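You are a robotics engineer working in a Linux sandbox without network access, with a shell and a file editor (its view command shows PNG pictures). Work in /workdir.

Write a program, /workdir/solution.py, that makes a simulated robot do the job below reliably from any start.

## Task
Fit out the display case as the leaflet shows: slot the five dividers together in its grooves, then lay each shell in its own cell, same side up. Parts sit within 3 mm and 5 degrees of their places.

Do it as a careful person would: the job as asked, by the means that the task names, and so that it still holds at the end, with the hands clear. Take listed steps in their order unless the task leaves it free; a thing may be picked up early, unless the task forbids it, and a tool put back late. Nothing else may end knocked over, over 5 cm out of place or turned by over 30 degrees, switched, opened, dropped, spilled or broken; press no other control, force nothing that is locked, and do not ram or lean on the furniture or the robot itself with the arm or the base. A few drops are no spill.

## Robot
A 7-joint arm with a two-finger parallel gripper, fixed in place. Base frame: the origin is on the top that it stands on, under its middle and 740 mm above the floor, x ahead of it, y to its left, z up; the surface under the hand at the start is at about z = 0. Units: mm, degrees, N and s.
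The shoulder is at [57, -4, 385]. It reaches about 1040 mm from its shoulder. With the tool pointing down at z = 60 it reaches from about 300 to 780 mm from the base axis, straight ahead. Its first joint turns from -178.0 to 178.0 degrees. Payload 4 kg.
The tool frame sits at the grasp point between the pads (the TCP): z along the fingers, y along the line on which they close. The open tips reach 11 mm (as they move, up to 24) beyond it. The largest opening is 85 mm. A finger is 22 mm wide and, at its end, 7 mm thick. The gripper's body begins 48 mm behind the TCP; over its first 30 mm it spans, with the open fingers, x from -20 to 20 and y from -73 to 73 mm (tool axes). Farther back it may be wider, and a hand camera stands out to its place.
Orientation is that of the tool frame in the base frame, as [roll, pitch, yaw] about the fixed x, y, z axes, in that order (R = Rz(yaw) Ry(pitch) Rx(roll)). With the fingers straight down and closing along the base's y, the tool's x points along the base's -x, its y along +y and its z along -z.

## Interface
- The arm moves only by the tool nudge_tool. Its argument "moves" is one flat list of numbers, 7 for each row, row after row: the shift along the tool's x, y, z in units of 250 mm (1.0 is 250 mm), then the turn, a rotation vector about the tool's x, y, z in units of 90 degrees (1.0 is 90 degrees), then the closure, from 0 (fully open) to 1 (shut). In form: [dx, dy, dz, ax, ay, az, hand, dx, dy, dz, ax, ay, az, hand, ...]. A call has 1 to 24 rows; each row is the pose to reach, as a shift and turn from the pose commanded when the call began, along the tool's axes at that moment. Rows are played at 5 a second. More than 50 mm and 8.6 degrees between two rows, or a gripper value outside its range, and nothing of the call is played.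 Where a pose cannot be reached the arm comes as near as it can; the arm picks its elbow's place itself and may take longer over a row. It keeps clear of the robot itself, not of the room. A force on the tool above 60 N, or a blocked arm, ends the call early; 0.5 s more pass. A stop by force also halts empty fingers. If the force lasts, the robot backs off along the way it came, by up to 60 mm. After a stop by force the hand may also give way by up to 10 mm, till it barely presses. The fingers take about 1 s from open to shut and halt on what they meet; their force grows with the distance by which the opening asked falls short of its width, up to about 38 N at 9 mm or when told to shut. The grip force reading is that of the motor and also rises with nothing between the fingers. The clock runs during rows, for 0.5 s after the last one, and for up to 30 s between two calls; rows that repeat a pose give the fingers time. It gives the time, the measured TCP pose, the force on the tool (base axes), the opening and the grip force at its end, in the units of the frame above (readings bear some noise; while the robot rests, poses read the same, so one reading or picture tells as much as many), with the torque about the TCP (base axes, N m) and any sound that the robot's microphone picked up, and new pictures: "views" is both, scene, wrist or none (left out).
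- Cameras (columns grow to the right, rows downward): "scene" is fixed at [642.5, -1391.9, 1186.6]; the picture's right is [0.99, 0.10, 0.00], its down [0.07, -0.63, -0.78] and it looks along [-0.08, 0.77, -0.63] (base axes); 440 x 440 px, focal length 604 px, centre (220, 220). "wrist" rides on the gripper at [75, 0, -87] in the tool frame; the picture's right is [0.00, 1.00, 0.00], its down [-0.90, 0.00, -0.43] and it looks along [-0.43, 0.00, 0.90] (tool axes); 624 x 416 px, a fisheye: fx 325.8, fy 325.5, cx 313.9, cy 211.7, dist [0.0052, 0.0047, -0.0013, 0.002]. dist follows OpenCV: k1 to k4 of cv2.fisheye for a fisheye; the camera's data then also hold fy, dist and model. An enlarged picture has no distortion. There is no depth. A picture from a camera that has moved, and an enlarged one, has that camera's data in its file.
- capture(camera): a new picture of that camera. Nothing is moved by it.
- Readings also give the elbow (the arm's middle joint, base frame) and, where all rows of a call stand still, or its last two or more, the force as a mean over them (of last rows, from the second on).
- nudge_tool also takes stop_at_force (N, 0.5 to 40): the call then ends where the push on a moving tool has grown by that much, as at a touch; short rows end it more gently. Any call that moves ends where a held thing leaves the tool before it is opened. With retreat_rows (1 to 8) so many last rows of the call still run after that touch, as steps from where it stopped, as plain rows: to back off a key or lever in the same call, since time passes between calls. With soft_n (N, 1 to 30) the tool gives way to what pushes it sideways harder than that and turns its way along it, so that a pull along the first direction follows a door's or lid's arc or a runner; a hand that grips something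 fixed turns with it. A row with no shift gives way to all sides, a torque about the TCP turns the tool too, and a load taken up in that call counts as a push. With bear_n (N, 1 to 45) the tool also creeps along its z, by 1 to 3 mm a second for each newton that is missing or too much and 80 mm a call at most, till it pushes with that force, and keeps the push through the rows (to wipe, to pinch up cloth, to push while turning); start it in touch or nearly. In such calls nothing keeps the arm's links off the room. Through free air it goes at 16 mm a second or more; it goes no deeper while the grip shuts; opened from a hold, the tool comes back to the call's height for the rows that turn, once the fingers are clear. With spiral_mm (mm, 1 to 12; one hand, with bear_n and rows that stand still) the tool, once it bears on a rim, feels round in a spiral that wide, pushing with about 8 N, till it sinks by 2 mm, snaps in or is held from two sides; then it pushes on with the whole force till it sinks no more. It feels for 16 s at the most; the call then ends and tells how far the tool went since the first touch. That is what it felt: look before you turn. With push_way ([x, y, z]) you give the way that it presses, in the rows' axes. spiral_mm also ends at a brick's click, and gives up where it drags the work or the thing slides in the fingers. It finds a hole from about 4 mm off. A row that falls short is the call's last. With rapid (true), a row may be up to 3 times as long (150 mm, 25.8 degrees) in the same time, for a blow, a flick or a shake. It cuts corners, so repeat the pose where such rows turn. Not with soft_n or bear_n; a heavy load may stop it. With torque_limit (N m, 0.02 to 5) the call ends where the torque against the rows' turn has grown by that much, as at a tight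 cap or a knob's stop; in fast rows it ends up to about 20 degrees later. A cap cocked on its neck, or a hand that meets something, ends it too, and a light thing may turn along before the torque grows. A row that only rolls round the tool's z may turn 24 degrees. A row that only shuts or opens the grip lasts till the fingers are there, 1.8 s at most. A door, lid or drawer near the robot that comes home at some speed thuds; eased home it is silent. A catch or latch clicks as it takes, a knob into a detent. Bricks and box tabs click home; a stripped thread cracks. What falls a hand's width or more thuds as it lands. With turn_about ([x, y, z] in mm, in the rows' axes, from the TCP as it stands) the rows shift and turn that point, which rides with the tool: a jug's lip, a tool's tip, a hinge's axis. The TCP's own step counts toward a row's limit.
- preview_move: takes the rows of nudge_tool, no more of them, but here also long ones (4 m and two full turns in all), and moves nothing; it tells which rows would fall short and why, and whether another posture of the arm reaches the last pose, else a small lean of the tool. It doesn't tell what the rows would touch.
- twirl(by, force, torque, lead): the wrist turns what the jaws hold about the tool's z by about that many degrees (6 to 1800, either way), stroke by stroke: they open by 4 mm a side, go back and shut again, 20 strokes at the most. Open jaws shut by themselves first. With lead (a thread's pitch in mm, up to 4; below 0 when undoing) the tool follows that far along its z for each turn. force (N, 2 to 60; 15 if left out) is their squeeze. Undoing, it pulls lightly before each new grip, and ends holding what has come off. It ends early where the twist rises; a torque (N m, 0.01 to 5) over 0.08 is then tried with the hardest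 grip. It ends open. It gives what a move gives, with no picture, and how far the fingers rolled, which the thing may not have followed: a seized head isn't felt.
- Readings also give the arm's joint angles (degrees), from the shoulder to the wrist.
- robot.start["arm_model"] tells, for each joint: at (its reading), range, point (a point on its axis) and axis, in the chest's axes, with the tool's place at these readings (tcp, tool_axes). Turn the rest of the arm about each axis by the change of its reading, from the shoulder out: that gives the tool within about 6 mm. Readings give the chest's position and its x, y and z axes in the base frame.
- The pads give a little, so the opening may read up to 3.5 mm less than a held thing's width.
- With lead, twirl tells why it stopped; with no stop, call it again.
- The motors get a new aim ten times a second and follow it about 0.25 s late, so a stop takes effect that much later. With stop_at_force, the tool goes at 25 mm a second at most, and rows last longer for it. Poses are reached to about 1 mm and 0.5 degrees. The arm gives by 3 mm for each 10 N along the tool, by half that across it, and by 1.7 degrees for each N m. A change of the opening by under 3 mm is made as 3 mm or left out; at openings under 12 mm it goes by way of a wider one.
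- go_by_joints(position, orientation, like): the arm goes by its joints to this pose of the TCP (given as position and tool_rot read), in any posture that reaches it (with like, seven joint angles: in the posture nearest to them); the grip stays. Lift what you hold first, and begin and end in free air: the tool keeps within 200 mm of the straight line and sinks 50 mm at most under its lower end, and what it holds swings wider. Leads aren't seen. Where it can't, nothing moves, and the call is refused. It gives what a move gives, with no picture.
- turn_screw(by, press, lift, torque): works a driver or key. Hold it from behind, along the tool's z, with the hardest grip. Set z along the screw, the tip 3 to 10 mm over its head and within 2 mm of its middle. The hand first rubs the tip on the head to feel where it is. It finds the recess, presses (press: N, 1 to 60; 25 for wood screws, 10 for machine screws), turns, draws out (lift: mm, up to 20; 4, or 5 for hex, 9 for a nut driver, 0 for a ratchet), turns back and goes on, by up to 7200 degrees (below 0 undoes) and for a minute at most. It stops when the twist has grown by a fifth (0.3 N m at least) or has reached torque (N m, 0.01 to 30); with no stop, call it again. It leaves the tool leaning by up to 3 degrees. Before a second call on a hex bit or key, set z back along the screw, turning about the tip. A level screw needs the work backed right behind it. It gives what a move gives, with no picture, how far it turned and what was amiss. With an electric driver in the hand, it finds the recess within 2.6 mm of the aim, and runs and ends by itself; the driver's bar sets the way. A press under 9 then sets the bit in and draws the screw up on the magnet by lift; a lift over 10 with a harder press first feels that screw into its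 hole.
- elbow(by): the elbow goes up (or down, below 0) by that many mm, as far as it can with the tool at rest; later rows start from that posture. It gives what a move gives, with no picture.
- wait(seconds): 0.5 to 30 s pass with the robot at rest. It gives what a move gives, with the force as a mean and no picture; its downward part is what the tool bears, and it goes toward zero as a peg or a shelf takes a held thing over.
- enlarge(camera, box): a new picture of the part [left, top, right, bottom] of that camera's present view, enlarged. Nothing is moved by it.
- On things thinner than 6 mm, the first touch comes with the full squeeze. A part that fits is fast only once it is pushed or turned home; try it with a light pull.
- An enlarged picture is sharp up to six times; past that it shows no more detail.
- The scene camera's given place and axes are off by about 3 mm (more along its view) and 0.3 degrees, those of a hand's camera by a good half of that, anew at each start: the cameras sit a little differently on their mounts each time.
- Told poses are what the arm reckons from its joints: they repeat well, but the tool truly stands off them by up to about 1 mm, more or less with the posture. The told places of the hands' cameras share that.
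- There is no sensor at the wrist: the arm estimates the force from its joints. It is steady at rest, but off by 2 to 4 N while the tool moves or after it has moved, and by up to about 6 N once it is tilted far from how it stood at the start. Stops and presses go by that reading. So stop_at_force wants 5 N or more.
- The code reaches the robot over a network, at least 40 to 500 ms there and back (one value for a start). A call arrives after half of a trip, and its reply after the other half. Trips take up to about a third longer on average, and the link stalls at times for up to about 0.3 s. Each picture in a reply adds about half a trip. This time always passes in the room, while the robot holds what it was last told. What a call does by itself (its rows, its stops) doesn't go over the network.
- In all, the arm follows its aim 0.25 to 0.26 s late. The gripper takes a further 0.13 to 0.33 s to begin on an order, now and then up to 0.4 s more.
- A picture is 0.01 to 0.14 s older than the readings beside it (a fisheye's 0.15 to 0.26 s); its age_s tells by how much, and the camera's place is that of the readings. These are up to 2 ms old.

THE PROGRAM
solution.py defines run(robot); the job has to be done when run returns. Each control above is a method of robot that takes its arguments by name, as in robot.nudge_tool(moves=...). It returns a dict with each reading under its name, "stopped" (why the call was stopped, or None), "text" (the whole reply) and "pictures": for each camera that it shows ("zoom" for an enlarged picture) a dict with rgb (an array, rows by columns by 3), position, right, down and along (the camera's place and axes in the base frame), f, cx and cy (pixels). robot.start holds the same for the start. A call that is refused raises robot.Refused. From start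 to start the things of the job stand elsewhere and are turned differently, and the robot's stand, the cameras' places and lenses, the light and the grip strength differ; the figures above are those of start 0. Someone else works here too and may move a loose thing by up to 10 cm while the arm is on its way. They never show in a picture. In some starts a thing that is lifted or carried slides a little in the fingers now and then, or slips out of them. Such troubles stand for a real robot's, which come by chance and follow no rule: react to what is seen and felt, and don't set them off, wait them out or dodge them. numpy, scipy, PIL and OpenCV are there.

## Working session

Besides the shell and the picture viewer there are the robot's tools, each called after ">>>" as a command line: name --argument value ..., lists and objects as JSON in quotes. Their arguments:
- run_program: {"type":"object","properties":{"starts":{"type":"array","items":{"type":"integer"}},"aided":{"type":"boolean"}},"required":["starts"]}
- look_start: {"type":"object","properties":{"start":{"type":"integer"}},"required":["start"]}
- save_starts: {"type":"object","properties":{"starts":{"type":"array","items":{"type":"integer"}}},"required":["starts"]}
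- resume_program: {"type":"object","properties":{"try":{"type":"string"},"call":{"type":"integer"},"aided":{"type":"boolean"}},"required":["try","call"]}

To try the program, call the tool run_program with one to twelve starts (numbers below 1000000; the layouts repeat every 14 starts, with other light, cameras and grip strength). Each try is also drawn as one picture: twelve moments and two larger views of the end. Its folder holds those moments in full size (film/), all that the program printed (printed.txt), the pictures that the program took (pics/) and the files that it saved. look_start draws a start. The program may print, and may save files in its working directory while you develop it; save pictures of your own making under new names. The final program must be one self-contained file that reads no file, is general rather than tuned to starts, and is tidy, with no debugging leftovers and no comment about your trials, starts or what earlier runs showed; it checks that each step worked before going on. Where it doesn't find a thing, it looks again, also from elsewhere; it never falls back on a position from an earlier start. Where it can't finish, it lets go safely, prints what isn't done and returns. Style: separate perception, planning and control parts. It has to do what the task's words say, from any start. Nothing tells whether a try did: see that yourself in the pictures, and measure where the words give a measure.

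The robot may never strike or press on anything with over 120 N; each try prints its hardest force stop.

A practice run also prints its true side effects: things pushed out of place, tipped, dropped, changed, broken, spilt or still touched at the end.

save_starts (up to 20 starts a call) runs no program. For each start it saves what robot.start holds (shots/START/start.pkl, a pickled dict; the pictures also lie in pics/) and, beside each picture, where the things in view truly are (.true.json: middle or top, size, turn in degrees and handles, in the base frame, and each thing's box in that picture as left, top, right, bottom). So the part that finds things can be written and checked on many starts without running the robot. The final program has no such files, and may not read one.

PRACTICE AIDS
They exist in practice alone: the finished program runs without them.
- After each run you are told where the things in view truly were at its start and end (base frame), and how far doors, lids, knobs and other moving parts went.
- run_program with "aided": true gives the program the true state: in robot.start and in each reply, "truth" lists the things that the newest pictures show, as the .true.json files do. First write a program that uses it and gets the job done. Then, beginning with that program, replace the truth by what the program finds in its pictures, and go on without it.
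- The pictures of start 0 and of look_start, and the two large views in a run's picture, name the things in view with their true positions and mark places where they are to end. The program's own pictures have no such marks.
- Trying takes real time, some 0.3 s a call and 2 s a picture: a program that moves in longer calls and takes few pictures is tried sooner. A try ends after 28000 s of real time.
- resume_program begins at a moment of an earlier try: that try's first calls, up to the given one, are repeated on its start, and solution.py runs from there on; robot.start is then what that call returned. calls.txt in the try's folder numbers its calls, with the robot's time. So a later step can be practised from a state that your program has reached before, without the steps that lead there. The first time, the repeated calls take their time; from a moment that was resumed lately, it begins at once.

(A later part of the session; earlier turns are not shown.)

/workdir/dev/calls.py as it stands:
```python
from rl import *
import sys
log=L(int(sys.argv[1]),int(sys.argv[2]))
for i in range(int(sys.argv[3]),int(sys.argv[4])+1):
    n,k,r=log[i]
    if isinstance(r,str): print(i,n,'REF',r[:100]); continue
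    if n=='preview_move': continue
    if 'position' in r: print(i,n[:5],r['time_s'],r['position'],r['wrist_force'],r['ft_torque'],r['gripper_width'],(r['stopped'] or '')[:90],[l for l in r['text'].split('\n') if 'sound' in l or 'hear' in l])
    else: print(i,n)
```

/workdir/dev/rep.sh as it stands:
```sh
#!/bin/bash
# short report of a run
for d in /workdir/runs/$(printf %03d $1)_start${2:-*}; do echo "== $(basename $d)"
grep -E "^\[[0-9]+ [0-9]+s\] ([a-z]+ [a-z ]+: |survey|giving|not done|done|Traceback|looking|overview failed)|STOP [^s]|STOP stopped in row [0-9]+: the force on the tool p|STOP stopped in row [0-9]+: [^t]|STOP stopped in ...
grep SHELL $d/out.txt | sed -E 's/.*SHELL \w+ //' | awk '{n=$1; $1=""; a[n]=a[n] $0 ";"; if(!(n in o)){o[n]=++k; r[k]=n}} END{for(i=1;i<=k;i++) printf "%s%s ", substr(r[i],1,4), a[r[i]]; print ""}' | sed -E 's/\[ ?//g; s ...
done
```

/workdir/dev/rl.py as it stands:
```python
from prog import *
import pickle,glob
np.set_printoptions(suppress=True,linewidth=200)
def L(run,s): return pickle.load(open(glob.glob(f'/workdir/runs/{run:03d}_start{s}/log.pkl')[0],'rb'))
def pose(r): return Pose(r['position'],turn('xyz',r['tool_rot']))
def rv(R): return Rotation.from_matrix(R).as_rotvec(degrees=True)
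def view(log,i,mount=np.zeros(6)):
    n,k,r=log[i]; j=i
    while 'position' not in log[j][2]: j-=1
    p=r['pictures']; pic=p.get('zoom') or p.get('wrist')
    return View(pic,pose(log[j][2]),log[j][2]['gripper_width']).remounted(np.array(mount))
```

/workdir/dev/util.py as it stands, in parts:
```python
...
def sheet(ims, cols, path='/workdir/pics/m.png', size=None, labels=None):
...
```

>>> run_program --starts '[303,304,305,307]'

```text
start 303: the program ran to its end; ended at 874 s after 584 calls; force stops 0; side effects: none; picture: runs/020_start303/film.png
truly, at the start (base frame, mm): display case middle [466.0, -72.0, 20.0], turned -47.0 degrees; long divider middle [199.0, 164.0, 19.0], turned -44.0 degrees; long divider middle [254.0, 222.0, 19.0], turned -44.0 degrees; short divider middle [171.0, 135.0, 19.0], turned -44.0 degrees; short divider middle [226.0, 193.0, 19.0], turned -44.0 degrees; short divider middle [281.0, 251.0, 19.0], turned -44.0 degrees; scallop shell middle [697.0, -236.0, 16.0], turned 29.0 degrees; cockle shell middle [655.0, -369.0, 19.0], turned 44.0 degrees; mussel shell middle [696.0, -147.0, 16.0], turned 53.0 degrees; clam shell middle [654.0, -280.0, 16.0], turned 68.0 degrees; whelk shell middle [786.0, -238.0, 18.0], turned 27.0 degrees; snail shell middle [564.0, -279.0, 19.0], turned 20.0 degrees; turret shell middle [699.0, -325.0, 16.0], turned 55.0 degrees; periwinkle shell middle [741.0, -193.0, 18.0], turned 40.0 degrees; urchin shell middle [608.0, -235.0, 18.0], turned 31.0 degrees; tiger cowrie shell middle [743.0, -282.0, 18.0], turned 66.0 degrees
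truly, at the end (base frame, mm): display case middle [466.0, -72.0, 20.0], turned -47.0 degrees; long divider middle [455.0, -82.0, 19.0], turned -47.0 degrees; long divider middle [499.0, -41.0, 19.0], turned -47.0 degrees; short divider middle [518.0, -106.0, 19.0], turned 43.0 degrees; short divider middle [476.0, -61.0, 20.0], turned 43.0 degrees; short divider middle [435.0, -17.0, 19.0], turned 43.0 degrees; scallop shell middle [459.0, 47.0, 16.0], turned 12.0 degrees; cockle shell middle [502.0, 2.0, 19.0], turned 13.0 degrees; mussel shell middle [543.0, -42.0, 16.0], turned 12.0 degrees; clam shell middle [584.0, -86.0, 16.0], turned 12.0 degrees; whelk shell middle [415.0, 5.0, 18.0], turned 12.0 degrees; snail shell middle [457.0, -40.0, 19.0], turned 12.0 degrees; turret shell middle [498.0, -84.0, 16.0], turned 13.0 degrees; periwinkle shell middle [540.0, -128.0, 18.0], turned 13.0 degrees; urchin shell middle [371.0, -36.0, 18.0], turned 12.0 degrees; tiger cowrie shell middle [411.0, -81.0, 18.0], turned 12.0 degrees
[583 870s] SHELL teal turban [ 0.3 -0.3] 0.5
[584 874s] done

start 304: the program ran to its end; ended at 173 s after 109 calls; force stops 0; side effects: none; picture: runs/020_start304/film.png
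truly, at the start (base frame, mm): display case middle [478.0, -77.0, 20.0], turned -41.0 degrees; long divider middle [217.0, 135.0, 19.0], turned -47.0 degrees; long divider middle [276.0, 190.0, 19.0], turned -47.0 degrees; short divider middle [188.0, 108.0, 19.0], turned -47.0 degrees; short divider middle [246.0, 163.0, 19.0], turned -47.0 degrees; short divider middle [305.0, 217.0, 19.0], turned -47.0 degrees; scallop shell middle [697.0, -236.0, 16.0], turned 29.0 degrees; cockle shell middle [655.0, -369.0, 19.0], turned 44.0 degrees; mussel shell middle [696.0, -147.0, 16.0], turned 53.0 degrees; clam shell middle [654.0, -280.0, 16.0], turned 68.0 degrees; whelk shell middle [786.0, -238.0, 18.0], turned 27.0 degrees; snail shell middle [564.0, -279.0, 19.0], turned 20.0 degrees; turret shell middle [699.0, -325.0, 16.0], turned 55.0 degrees; periwinkle shell middle [741.0, -193.0, 18.0], turned 40.0 degrees; urchin shell middle [608.0, -235.0, 18.0], turned 31.0 degrees; tiger cowrie shell middle [743.0, -282.0, 18.0], turned 66.0 degrees
truly, at the end (base frame, mm): display case middle [478.0, -77.0, 20.0], turned -41.0 degrees; long divider middle [217.0, 135.0, 19.0], turned -47.0 degrees; long divider middle [334.0, 122.0, 29.0], turned -47.0 degrees; short divider middle [188.0, 108.0, 19.0], turned -47.0 degrees; short divider middle [246.0, 163.0, 19.0], turned -47.0 degrees; short divider middle [305.0, 217.0, 19.0], turned -47.0 degrees; scallop shell middle [697.0, -236.0, 16.0], turned 29.0 degrees; cockle shell middle [655.0, -369.0, 19.0], turned 44.0 degrees; mussel shell middle [696.0, -147.0, 16.0], turned 53.0 degrees; clam shell middle [654.0, -280.0, 16.0], turned 68.0 degrees; whelk shell middle [786.0, -238.0, 18.0], turned 27.0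 degrees; snail shell middle [564.0, -279.0, 19.0], turned 20.0 degrees; turret shell middle [699.0, -325.0, 16.0], turned 55.0 degrees; periwinkle shell middle [741.0, -193.0, 18.0], turned 40.0 degrees; urchin shell middle [608.0, -235.0, 18.0], turned 31.0 degrees; tiger cowrie shell middle [743.0, -282.0, 18.0], turned 66.0 degrees
here it was
[109 173s] not done: back long divider, front long divider, left short divider, middle short divider, right short divider, red scallop, white cockle, blue mussel, yellow clam, orange whelk, violet snail, cream turret, black periwinkle, green urchin, tiger cowrie, pink conch, teal turban

start 305: the program ran to its end; ended at 895 s after 672 calls; force stops 0; side effects: none; picture: runs/020_start305/film.png
truly, at the start (base frame, mm): display case middle [467.0, -87.0, 20.0], turned -42.0 degrees; long divider middle [213.0, 154.0, 19.0], turned -40.0 degrees; long divider middle [264.0, 215.0, 19.0], turned -40.0 degrees; short divider middle [188.0, 123.0, 19.0], turned -40.0 degrees; short divider middle [239.0, 184.0, 19.0], turned -40.0 degrees; short divider middle [290.0, 246.0, 19.0], turned -40.0 degrees; scallop shell middle [697.0, -236.0, 16.0], turned 29.0 degrees; cockle shell middle [655.0, -369.0, 19.0], turned 44.0 degrees; mussel shell middle [696.0, -147.0, 16.0], turned 53.0 degrees; clam shell middle [654.0, -280.0, 16.0], turned 68.0 degrees; whelk shell middle [786.0, -238.0, 18.0], turned 27.0 degrees; snail shell middle [564.0, -279.0, 19.0], turned 20.0 degrees; turret shell middle [699.0, -325.0, 16.0], turned 55.0 degrees; periwinkle shell middle [741.0, -193.0, 18.0], turned 40.0 degrees; urchin shell middle [608.0, -235.0, 18.0], turned 31.0 degrees; tiger cowrie shell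 middle [743.0, -282.0, 18.0], turned 66.0 degrees
truly, at the end (base frame, mm): display case middle [467.0, -86.0, 20.0], turned -42.0 degrees; long divider middle [457.0, -97.0, 19.0], turned -42.0 degrees; long divider middle [497.0, -52.0, 19.0], turned -42.0 degrees; short divider middle [523.0, -115.0, 19.0], turned 48.0 degrees; short divider middle [477.0, -74.0, 19.0], turned 48.0 degrees; short divider middle [432.0, -34.0, 19.0], turned 48.0 degrees; scallop shell middle [449.0, 32.0, 16.0], turned 18.0 degrees; cockle shell middle [493.0, -9.0, 19.0], turned 18.0 degrees; mussel shell middle [540.0, -49.0, 16.0], turned 19.0 degrees; clam shell middle [586.0, -89.0, 16.0], turned 18.0 degrees; whelk shell middle [408.0, -14.0, 18.0], turned 18.0 degrees; snail shell middle [456.0, -54.0, 19.0], turned 19.0 degrees; turret shell middle [499.0, -94.0, 16.0], turned 18.0 degrees; periwinkle shell middle [546.0, -135.0, 18.0], turned 18.0 degrees; urchin shell middle [368.0, -59.0, 18.0], turned 18.0 degrees; tiger cowrie shell middle [413.0, -100.0, 18.0], turned 18.0 degrees
[671 892s] SHELL teal turban [-0.7  1.6] 0.4
[672 895s] done

start 307: the program ran to its end; ended at 182 s after 157 calls; force stops 0; side effects: none; picture: runs/020_start307/film.png
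truly, at the start (base frame, mm): display case middle [370.0, 280.0, 20.0], turned -2.0 degrees; long divider middle [75.0, 256.0, 19.0], turned -1.0 degrees; long divider middle [77.0, 336.0, 19.0], turned -1.0 degrees; short divider middle [74.0, 216.0, 19.0], turned -1.0 degrees; short divider middle [76.0, 296.0, 19.0], turned -1.0 degrees; short divider middle [78.0, 376.0, 19.0], turned -1.0 degrees; scallop shell middle [660.0, 325.0, 16.0], turned 74.0 degrees; cockle shell middle [724.0, 202.0, 19.0], turned 89.0 degrees; mussel shell middle [596.0, 388.0, 16.0], turned 98.0 degrees; clam shell middle [660.0, 264.0, 16.0], turned 113.0 degrees; whelk shell middle [724.0, 387.0, 18.0], turned 72.0 degrees; snail shell middle [596.0, 202.0, 19.0], turned 65.0 degrees; turret shell middle [724.0, 264.0, 16.0], turned 100.0 degrees; periwinkle shell middle [660.0, 388.0, 18.0], turned 85.0 degrees; urchin shell middle [596.0, 264.0, 18.0], turned 76.0 degrees; tiger cowrie shell middle [724.0, 326.0, 18.0], turned 111.0 degrees
truly, at the end (base frame, mm): display case middle [370.0, 280.0, 20.0], turned -2.0 degrees; long divider middle [77.0, 354.0, 19.0], turned -1.0 degrees; long divider middle [372.0, 326.0, 19.0], turned -2.0 degrees; short divider middle [74.0, 217.0, 19.0], turned -1.0 degrees; short divider middle [76.0, 297.0, 19.0], turned -1.0 degrees; short divider middle [77.0, 376.0, 19.0], turned -1.0 degrees; scallop shell middle [660.0, 325.0, 16.0], turned 74.0 degrees; cockle shell middle [724.0, 202.0, 19.0], turned 89.0 degrees; mussel shell middle [596.0, 388.0, 16.0], turned 98.0 degrees; clam shell middle [660.0, 264.0, 16.0], turned 113.0 degrees; whelk shell middle [724.0, 387.0, 18.0], turned 72.0 degrees; snail shell middle [596.0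, 202.0, 19.0], turned 65.0 degrees; turret shell middle [724.0, 264.0, 16.0], turned 100.0 degrees; periwinkle shell middle [660.0, 388.0, 18.0], turned 85.0 degrees; urchin shell middle [596.0, 264.0, 18.0], turned 76.0 degrees; tiger cowrie shell middle [724.0, 326.0, 18.0], turned 111.0 degrees
divider: the fingers missed it
[157 182s] not done: front long divider, left short divider, middle short divider, right short divider, red scallop, white cockle, blue mussel, yellow clam, orange whelk, violet snail, cream turret, black periwinkle, green urchin, tiger cowrie, pink conch, teal turban
```

```bash
cd /workdir/dev; ./rep.sh 20 303; ./rep.sh 20 305; head -22 ../runs/020_start304/out.txt | cut -c1-170; echo; sed -n '/DIVIDER front/,$p' ../runs/020_start307/out.txt | head -32 | cut -c1-200
```

```text
== 020_start303
[5 13s]    parked [-17.6  18.1  -5.8 101.6   2.2  60.4  52. ]
[109 165s]    parked [-17.4  17.7  -5.8 102.2   2.1  60.3  53.5]
[142 224s]    parked [-17.4  17.7  -5.6 102.3   1.8  60.3  53.5]
[345 530s] violet snail: the fingers missed it
[584 874s] done
scal 0.7 -0. -0.5; 0.5 0.3 -0.5; cock 0.5 0.9 0.3; 0.5 0.7 0.3; muss 0.5 0.5 -0.9; 0.5 0.4 -0.9; clam -0.8 0.4 -1.0; -0.6 0.5 -1.0; whel 0.4 0.7 -0.8; 0.2 0.6 -0.7; snai 0.6 0.5 -0.2; 0.6 0.6 -0.2; turr 1.1 -0. -0.2; 1.1 0.1 -0.2; peri 0.6 0.2 0.4; 0.7 0.1 0.1; urch 1.2 0.4 -0.9; 1.3 0.3 -1.0; cowr 1. 1.2 -0.7; 0.1 -0.2 -1.3; 0.4 -0.1 -1.6; conc 1.4 0.5 0.2; -0.1 0.4 0.4; 0. 0.4 0.3; turb -0. 0.3 0.4; 0.3 -0.3 0.5; 
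== 020_start305
[56 75s]   STOP REACH [192.8 175.8  68.9] [190.2 173.2  69. ] [-13.7  96.2 -86.  144.8  93.7  77.7  10.1]
[59 79s]   STOP REACH [192.8 173.8  50.1] [190.2 173.2  69. ] [-14.2 102.8 -86.1 145.2  97.8  83.6   9.7]
[59 79s] front long divider: the arm stopped on its way
[80 105s] front long divider: the fingers missed it
[94 122s] front long divider: the fingers missed it
[182 232s]    parked [-18.7  18.5  -5.  101.    1.9  60.7  61.2]
[224 292s]    parked [-20.1  18.5  -6.4 101.2   2.   60.5  61. ]
[455 613s] violet snail: the fingers met something on their way down
[672 895s] done
scal 0.5 -0.2 -0.6; 0.4 -0.1 -0.4; cock -0.7 -1. -0.0; -1.1 -1.2 -0.0; muss 0. -0.2 0.9; 0.1 -0.4 0.8; clam 0.1 0.5 -0.3; -0.2 0.4 -0.5; whel 0.4 1.5 -1.6; 0.9 -0.1 -0.4; 0. -0.2 -0.3; snai 0.6 1.9 1.4; 0.6 1.4 1.3; 0.5 1.2 1.2; turr 0.2 0.2 -0.1; -0.6 0.4 -0.1; peri 0.3 0.6 2.5; 0.5 -0.2 0.0; 0.4 0.6 -0.0; urch -0.3 0.4 -0.7; -0.2 0.2 -1.0; cowr 0.7 0.8 -2.6; 0.5 -0.3 -0.7; 0.1 -0.3 -0.9; conc -0.3 1.1 0.3; -1. 0.7 0.3; turb -0.4 1.3 0.3; -0.7 1.6 0.4; 
[5 14s]    parked [-18.9  19.7  -6.9  99.4   2.6  61.1  59.1]
[7 16s] overview 0.83 0.74 (491.0, -66.0, -41.5) (255.0, 162.0, -47.0) (680.0, -259.0, -45.0) (-200.0, 168.0, 0.8)
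[16 35s] mount [-2.3, -1.25, 0.01, -2.08, 0.43, 0.82, -0.14, -0.11, -0.02, 0.18, -0.06, 0.08, -0.14, -0.06, -0.08, -0.03, 0.02, -0.02, 0.01, 0.1, 0.07] 0.86
[21 42s] DIVIDER back long divider (-35.0, 15.0) [0. 0. 0.]
[23 46s]    rack [-7.35 -2.71] -0.04 0.7
[25 48s]    seen [ 0. -2.  0.] 1.0 [ 16.2  47.7 -20.5 134.9   9.4   2.7  92.7]
[31 58s]   STOP stopped in row 5: the held thing left the tool; the commanded pose is now the measured one [379.7  63.  121.2] [487.7 -23.7 120.9] [-20.9  43.4 -29.9 119.
[31 58s] back long divider: the arm stopped on its way
[36 64s] DIVIDER back long divider (-35.0, 15.0) [0. 0. 0.]
[38 67s]    rack [ 0.1  -0.31] -0.09 0.72
[38 67s]    seen [0.  3.5 0. ] 0.32 [ 13.3  38.1 -24.4 134.4   0.2  12.6  99.5]
[44 76s] overview 0.82 0.86 (489.0, -65.0, -41.4) (252.0, 160.0, -47.0) (675.0, -257.0, -45.0) (-198.0, 166.0, 0.8)
[44 76s] back long divider: it is not where it was
[49 84s] DIVIDER back long divider (-35.0, 15.0) [0. 0. 0.]
[51 87s]    rack [-7.04  0.59] -0.11 0.7
[51 87s]    seen [-0.   3.4  0. ] 0.39 [ 11.9  38.2 -24.8 134.2   2.2  13.1  98.6]
[57 95s] overview 0.83 0.87 (489.0, -65.0, -41.4) (252.0, 160.0, -47.0) (675.0, -257.0, -45.0) (-196.0, 166.0, 0.8)
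[57 95s] back long divider: it is not where it was
[62 103s] DIVIDER back long divider (-35.0, 15.0) [0. 0. 0.]
[64 106s]    rack [-7.42  0.68] -0.11 0.7
[64 106s]    seen [0.  3.4 0. ] 0.32 [ 12.   38.  -24.5 134.2   1.4  13.3  99.3]
[70 115s] overview 0.83 0.87 (489.0, -65.0, -41.4) (250.0, 161.0, -47.0) (675.0, -257.0, -45.0) (-198.0, 166.0, 0.8)

[57 64s] DIVIDER front long divider (52.0, 20.0) [0. 0. 0.]
[59 67s]    rack [2.69 0.64] -0.01 0.53
[61 69s]    seen [ 0.  -2.2  0. ] 0.99 [ 37.3  49.2 -22.3 131.8   0.9  12.9 123.7]
[68 78s]    rack [-3.36 -0.36] 0.09 0.5
[70 81s]    stood [-0.1  0.6 -0.2] [ 2.2 -1.4  5.2]
[77 89s] DIVIDER front long divider (-35.0, 15.0) [0. 0. 0.]
[79 92s]    rack [-2.85 -0.22] 0.16 0.69
[81 93s]    seen [0.  1.3 0. ] 1.0 [ 64.7  48.5 -20.  122.8   0.7  13.3  99.4]
[83 96s]   STOP stopped in row 4: the force on the tool changed by as much as was asked; the commanded pose now lies on the ro [ 47.7 356.3  49.1] [ 47.7 355.6  41. ] [ 65.1  51.6 -19.3 122.6   1.7  1
[84 97s]   STOP stopped in row 2: the force on the tool changed by as much as was asked; the commanded pose now lies on the ro [ 47.6 356.3  49.1] [ 47.7 355.6  41. ] [ 65.1  51.6 -19.3 122.8   1.9   
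[86 100s] front long divider: the fingers missed it
[91 105s] DIVIDER front long divider (-35.0, 15.0) [0. 0. 0.]
[93 108s]    rack [-0.49  0.06] 0.1 0.69
[95 109s]    seen [-0.   0.9  0. ] 1.0 [ 64.3  48.6 -20.8 123.    4.1  12.8  96. ]
[97 112s]   STOP stopped in row 4: the force on the tool changed by as much as was asked; the commanded pose now lies on the ro [ 46.5 355.9  49.1] [ 47.1 355.3  41. ] [ 65.   51.7 -19.8 122.8   5.1  
[98 113s]   STOP stopped in row 2: the force on the tool changed by as much as was asked; the commanded pose now lies on the ro [ 46.7 356.3  49.2] [ 47.1 355.3  41. ] [ 65.   51.7 -19.8 122.7   5.2  
[100 116s] front long divider: the fingers missed it
[105 121s] DIVIDER front long divider (-35.0, 15.0) [0. 0. 0.]
[107 124s]    rack [0.51 0.03] -0.08 0.69
[109 126s]    seen [0.  1.2 0. ] 1.0 [ 68.3  47.6 -15.  123.1 -16.   13.5 115.6]
[111 129s]   STOP stopped in row 4: the force on the tool changed by as much as was asked; the commanded pose now lies on the ro [ 47.5 357.1  49.2] [ 47.7 355.6  41. ] [ 68.   50.8 -15.4 122.7 -15.2 
[112 130s]   STOP stopped in row 2: the force on the tool changed by as much as was asked; the commanded pose now lies on the ro [ 46.9 356.4  49.3] [ 47.7 355.6  41. ] [ 67.9  50.8 -15.6 123.  -15.  
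[114 133s] front long divider: the fingers missed it
[119 138s] DIVIDER front long divider (-35.0, 15.0) [0. 0. 0.]
[121 140s]    rack [0.41 0.23] -0.08 0.69
[123 142s]    seen [0.  0.9 0. ] 1.0 [ 67.8  47.6 -15.6 123.  -14.2  13.5 113.8]
[125 145s]   STOP stopped in row 4: the force on the tool changed by as much as was asked; the commanded pose now lies on the ro [ 47.9 356.8  49.3] [ 48.2 355.6  41. ] [ 67.5  50.9 -15.8 122.6 -13.4 
[126 146s]   STOP stopped in row 2: the force on the tool changed by as much as was asked; the commanded pose now lies on the ro [ 47.7 356.1  49.4] [ 48.2 355.6  41. ] [ 67.4  50.9 -16.1 123.1 -13.1 
[128 148s] front long divider: the fingers missed it
[133 153s] DIVIDER front long divider (-35.0, 15.0) [0. 0. 0.]
[135 156s]    rack [-0.25  0.37] 0.09 0.69
[137 158s]    seen [-0.   0.4  0. ] 1.0 [ 67.2  47.8 -16.6 123.1 -11.   13.1 110.5]
```

```bash
cd /workdir/dev; python3 calls.py 20 304 26 33; python3 calls.py 20 303 340 346;  python3 calls.py 20 305 451 455; cat > t_v.py <<'E'
from rl import *
from util import sheet
a=L(20,304); b=L(20,307)
ims=[view(a,38).rgb,view(a,44).rgb,view(b,79).rgb,view(b,81).rgb]
sheet(ims,2,labels=['304:38','304:44','307:79','307:81'])
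print(a[31][2]['text'])
E
python3 t_v.py
```

```text
26 nudge 49.3 [256.0, 212.4, 68.9] [0.1, -0.3, -0.8] [0.08, -0.07, -0.11] 16.3  []
27 nudge 51.3 [255.8, 212.4, 40.6] [-0.1, -1.0, 0.7] [0.33, -0.22, -0.13] 16.3  []
28 nudge 53.4 [256.1, 212.5, 40.9] [0.1, -0.7, 0.9] [0.33, -0.25, -0.08] 4.8  []
29 nudge 55.0 [255.9, 212.1, 68.8] [-0.6, 0.6, -0.7] [0.06, -0.19, -0.19] 4.8  []
30 nudge 56.7 [255.5, 211.7, 121.6] [-0.1, -1.0, 0.6] [0.4, -0.18, -0.21] 4.8  []
31 nudge 58.3 [379.7, 63.0, 121.2] [0.1, 1.2, 0.0] [-0.08, 0.06, -0.15] 0.0 stopped in row 5: the held thing left the tool; the commanded pose is now the measured one []
33 nudge 60.6 [489.1, -66.4, 149.9] [-0.1, 1.2, 0.9] [-0.08, -0.24, -0.09] 0.0  []
340 elbow 522.6 [520.6, -242.9, 91.2] [-2.6, -0.3, -0.3] [-0.12, -0.4, -0.09] 27.6  []
342 nudge 524.7 [520.7, -242.9, 91.2] [-2.6, -0.2, -0.3] [-0.14, -0.4, -0.09] 36.8  []
343 nudge 526.2 [564.1, -280.2, 60.8] [0.0, 0.3, -2.2] [-0.21, -0.05, -0.05] 36.8  []
344 nudge 528.0 [564.6, -279.6, 34.6] [-1.2, -2.0, 1.3] [0.1, -0.14, -0.05] 36.8  []
345 nudge 529.9 [564.6, -279.6, 34.4] [-1.2, -2.0, 1.4] [0.1, -0.14, -0.05] 11.5  []
346 nudge 531.4 [564.4, -279.6, 100.1] [-0.4, 0.9, -1.8] [-0.38, -0.09, -0.08] 11.5  []
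451 nudge 604.4 [492.9, -99.2, 91.3] [-0.2, 2.6, -0.3] [-0.55, -0.01, 0.06] 30.9  []
452 nudge 609.7 [457.9, -53.4, 61.1] [1.2, 1.8, -0.1] [-0.47, 0.2, 0.01] 30.9  []
453 nudge 610.5 [457.9, -53.3, 61.0] [1.4, 2.0, 0.5] [-0.48, 0.21, 0.02] 30.9  []
454 nudge 612.0 [458.3, -53.3, 47.9] [1.7, 1.5, 0.2] [-0.41, 0.28, 0.2] 30.9 stopped in row 4: the force on the tool changed by as much as was asked; the commanded pos []
455 nudge 613.1 [458.4, -53.3, 47.9] [0.8, 1.9, 0.0] [-0.42, 0.13, 0.17] 30.9 stopped in row 2: the force on the tool changed by as much as was asked; the commanded pos []
time_s: 58.3
position: [379.7, 63.0, 121.2]
tool_rot: [179.8, -15.5, 133.0]
wrist_force: [0.1, 1.2, 0.0]
ft_torque: [-0.08, 0.06, -0.15]
gripper_width: 0.0
gripper_force: 28.8
joint angles: [-20.9, 43.4, -29.9, 119.5, 15.2, 32.1, 115.8]
elbow: [326.0, -108.0, 692.9]
joints allow a turn about the tool's z of: [360.0, -110.0]
chest position: [-0.1, 0.2, 384.8]
chest axes: [[1.0, 0.0002, 0.0], [-0.0002, 1.0, 0.0], [0.0, 0.0, 1.0]]
stopped in row 5: the held thing left the tool; the commanded pose is now the measured one
```

View /workdir/pics/m.png

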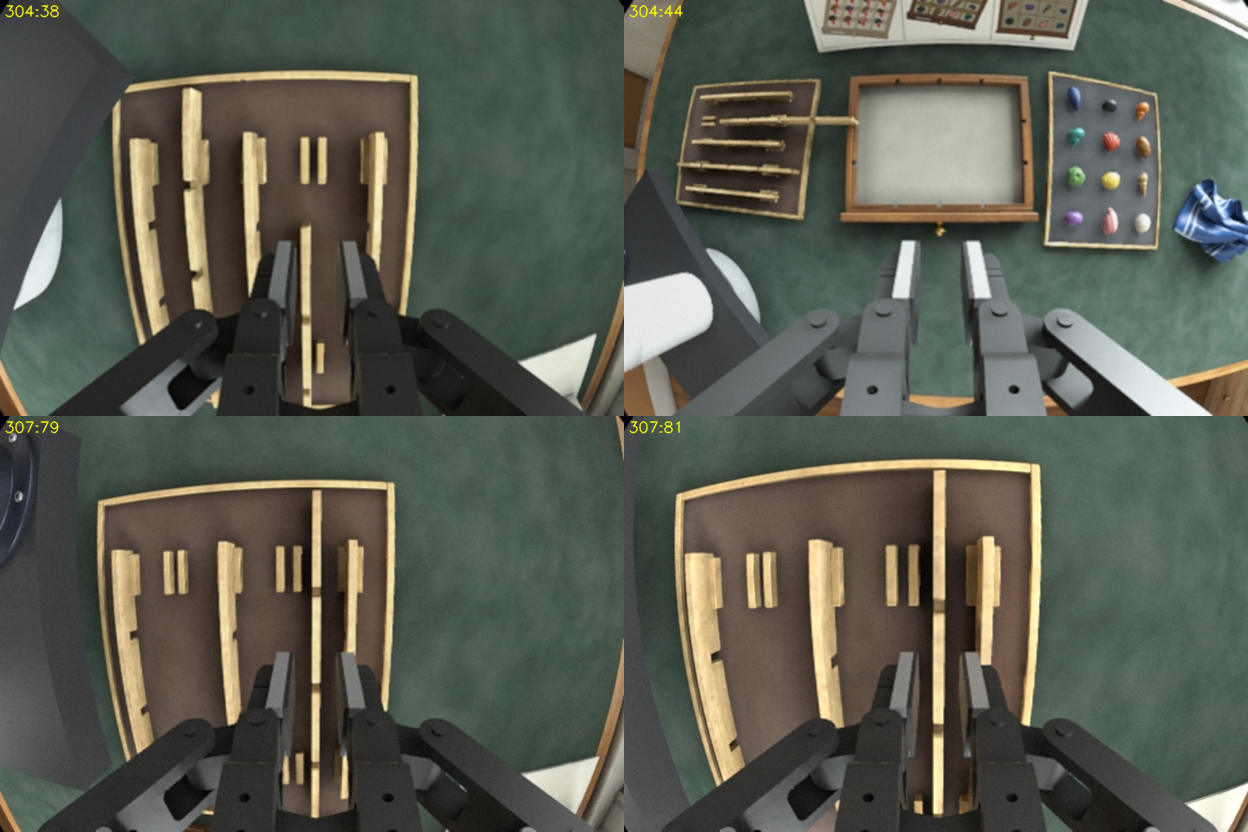

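```bash
cd /workdir; ls; wc -l src/*.py; cat src/10_head.py src/20_view.py
```

```text
dev
pics
runs
shots
solution.py
src
start0
  128 src/10_head.py
  103 src/12_shells.py
   75 src/20_view.py
   97 src/22_coarse.py
  151 src/24_edges.py
   42 src/26_divider.py
   86 src/28_shell.py
  188 src/40_plan.py
  166 src/50_arm.py
  112 src/60_bench.py
  205 src/70_dividers.py
  209 src/80_shells.py
   31 src/90_run.py
 1593 total
"""Fits out the shell display case: two long dividers, three short ones, then twelve shells.

Units are mm, degrees and N. A hand's "heading" is the compass direction of its -x axis (the
hand camera rides on the opposite side); "lean" tips the wrist toward the heading.
"""
import copy
from dataclasses import dataclass
from functools import cached_property
from itertools import islice

import cv2
import numpy as np
from scipy.ndimage import gaussian_filter1d
from scipy.spatial import cKDTree
from scipy.spatial.transform import Rotation

# ---------------------------------------------------------------------------------------------
# The parts and the leaflet's plan
# ---------------------------------------------------------------------------------------------

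FLOOR = 8.0  # inside the case, the rack and the tray

# Case frame: origin in the middle of the inside, u along the long walls, v away from the knob.
CASE_INSIDE = (119.9, 89.3)
CASE_OUTSIDE = (131.4, 100.9)
CASE_RIM = 25.7
FRONT_PANEL = (135.5, -112.4, 39.2)
CELL_PITCH = 61.0

DIVIDER_THICKNESS = 5.0
DIVIDER_HEIGHT = 22.0
LONG, SHORT = 247.0, 186.0
DIVIDER_TOP = FLOOR + DIVIDER_HEIGHT

# The rack and the tray are shallow boards with a rim; the rack holds each divider in two clips.
RACK_SIZE = (267.0, 216.0)
RACK_SLOTS = ((-80.0, SHORT), (-40.0, LONG), (0.0, SHORT), (40.0, LONG), (80.0, SHORT))
TRAY_SIZE = (207.0, 268.0)
RIM_WIDTH, RIM_TOP = 4.0, 12.0
LEAFLET_LEAN = 28.0

# The hand, in tool axes.
CAMERA_OFFSET = np.array([75.0, 0.0, -87.0])
CAMERA_PITCH = 25.5
FULL_OPENING = 85.2
PAD_WIDTH = 22.0
FINGER_THICKNESS = 8.0


# ---------------------------------------------------------------------------------------------
# Geometry
# ---------------------------------------------------------------------------------------------

UP = np.array([0.0, 0.0, 1.0])


def wrap(angle, period=360.0):
    return (angle + period / 2) % period - period / 2


def turn(axis, angle):
    return Rotation.from_euler(axis, angle, degrees=True).as_matrix()


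def direction(angle):
    return np.array([np.cos(np.radians(angle)), np.sin(np.radians(angle)), 0.0])


def bearing(vector):
    return float(np.degrees(np.arctan2(vector[1], vector[0])))


def segment(start, end):
    """Points from `start` to `end`, about a millimetre apart."""
    return np.linspace(start, end, int(np.linalg.norm(np.subtract(end, start))) + 2)


def tip_depth(opening):
    """How far the fingertips reach beyond the TCP at this opening."""
    return np.sqrt(57.13 ** 2 - (opening / 2 - 4.93) ** 2) - 32.04


class Pose:
    """A rigid frame: `at` is its origin and the columns of `axes` are its axes."""

    def __init__(self, at, axes=np.eye(3)):
        self.at = np.array(at, float)
        self.axes = np.array(axes, float)

    @staticmethod
    def flat(x, y, yaw, z=0.0):
        return Pose([x, y, z], turn("z", yaw))

    @staticmethod
    def hand(at, heading, lean=0.0):
        return Pose(at, turn("z", heading) @ turn("y", lean) @ np.diag([-1.0, 1.0, -1.0]))

    @property
    def yaw(self):
        return bearing(self.axes[:, 0])

    @property
    def heading(self):
        return bearing(self.axes[:, 1]) - 90.0

    def __mul__(self, other):
        return Pose(self.world(other.at), self.axes @ other.axes)

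    def inverse(self):
        return Pose(-self.at @ self.axes, self.axes.T)

    def world(self, points):
        return np.asarray(points, float) @ self.axes.T + self.at

    def local(self, points):
        return (np.asarray(points, float) - self.at) @ self.axes

    def shifted(self, shift):
        return Pose(self.at + shift, self.axes)

    def raised(self, height):
        return self.shifted(height * UP)

    def swung(self, angle, pivot):
        """This frame turned about the vertical through `pivot`."""
        spin = turn("z", angle)
        return Pose(spin @ (self.at - pivot) + pivot, spin @ self.axes)


# ---------------------------------------------------------------------------------------------
# Perception: pictures
# ---------------------------------------------------------------------------------------------

class View:
    """A picture with its camera. `hand` and `opening` tell where the fingers hide things."""

    def __init__(self, picture, hand=None, opening=FULL_OPENING):
        self.rgb = np.asarray(picture["rgb"], np.float32)
        self.focal = np.array([picture["f"], picture.get("fy", picture["f"])], float)
        self.centre = np.array([picture["cx"], picture["cy"]], float)
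        self.fisheye = np.array(picture["dist"], float) if picture.get("model") == "fisheye" else None
        axes = np.array([picture[name] for name in ("right", "down", "along")], float).T
        self.told = Pose(picture["position"], Rotation.from_matrix(axes).as_matrix())
        self.camera = self.told
        self.hand = hand
        self.opening = opening

    def remounted(self, mount):
        """The same picture, with its camera shifted and tilted by the six numbers of `mount`."""
        view = copy.copy(self)
        view.camera = self.told * Pose(mount[:3], Rotation.from_rotvec(mount[3:], degrees=True).as_matrix())
        return view

    def pixels(self, points):
        local = self.camera.local(points)
        if self.fisheye is None:
            plane = local[..., :2] / np.maximum(local[..., 2:], 1e-3)
        else:
            radius = np.linalg.norm(local[..., :2], axis=-1, keepdims=True) + 1e-9
            angle = np.arctan2(radius, local[..., 2:])
            plane = local[..., :2] / radius * angle * np.polyval([*self.fisheye[::-1], 1.0], angle ** 2)
        return plane * self.focal + self.centre

    def sample(self, points):
        """Colours seen toward a two-dimensional array of points."""
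        pixels = np.clip(self.pixels(points), -9.0, 9999.0).astype(np.float32)
        return cv2.remap(self.rgb, pixels[..., 0], pixels[..., 1], cv2.INTER_CUBIC,
                         borderMode=cv2.BORDER_REPLICATE).clip(0.0, 255.0)

    def sees(self, points, held=False):
        """Which points lie inside the picture and are not hidden by the hand."""
        pixels = self.pixels(points)
        inside = np.all((pixels > 2) & (pixels < np.array(self.rgb.shape[1::-1]) - 3), axis=-1)
        if self.hand is None:
            return inside
        rays = self.hand.local(points) - CAMERA_OFFSET
        tip, half = tip_depth(self.opening), self.opening / 2
        for x in (12.0, 0.0, -12.0):
            crossing = CAMERA_OFFSET + rays * ((x - CAMERA_OFFSET[0]) / np.minimum(rays[..., :1], -1e-3))
            side, depth = np.abs(crossing[..., 1]), crossing[..., 2]
            outer = half + np.where(depth > tip - 32.0, 18.0, 75.0)
            inside &= ~(((depth < tip + 4.0) & (side > half - 2.5) & (side < outer)) | (depth < -38.0))
        if held:
            inside &= np.abs(rays[..., 1]) > 0.07 * np.linalg.norm(rays, axis=-1)
        return inside

    def footprint(self, points):
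        """Size of one pixel at these points."""
        return np.linalg.norm(np.asarray(points) - self.camera.at, axis=-1) / self.focal[0]

    def plan(self, frame, half_size, pitch):
        """The picture redrawn on the plane of `frame`, rows along its v: points, colours, validity."""
        steps = [np.arange(-round(half / pitch), round(half / pitch) + 1) * pitch for half in half_size]
        u, v = np.meshgrid(*steps)
        points = frame.world(np.dstack([u, v, np.zeros_like(u)]))
        return points, self.sample(points), self.sees(points)


def tones(rgb):
    """Redness, blueness and brightness on a log scale, where a change of light is an offset."""
    logs = np.log(np.asarray(rgb, np.float32) + 8.0)
    return np.stack([logs[..., 0] - logs[..., 1], logs[..., 2] - logs[..., 1], logs.mean(-1)], -1)
```

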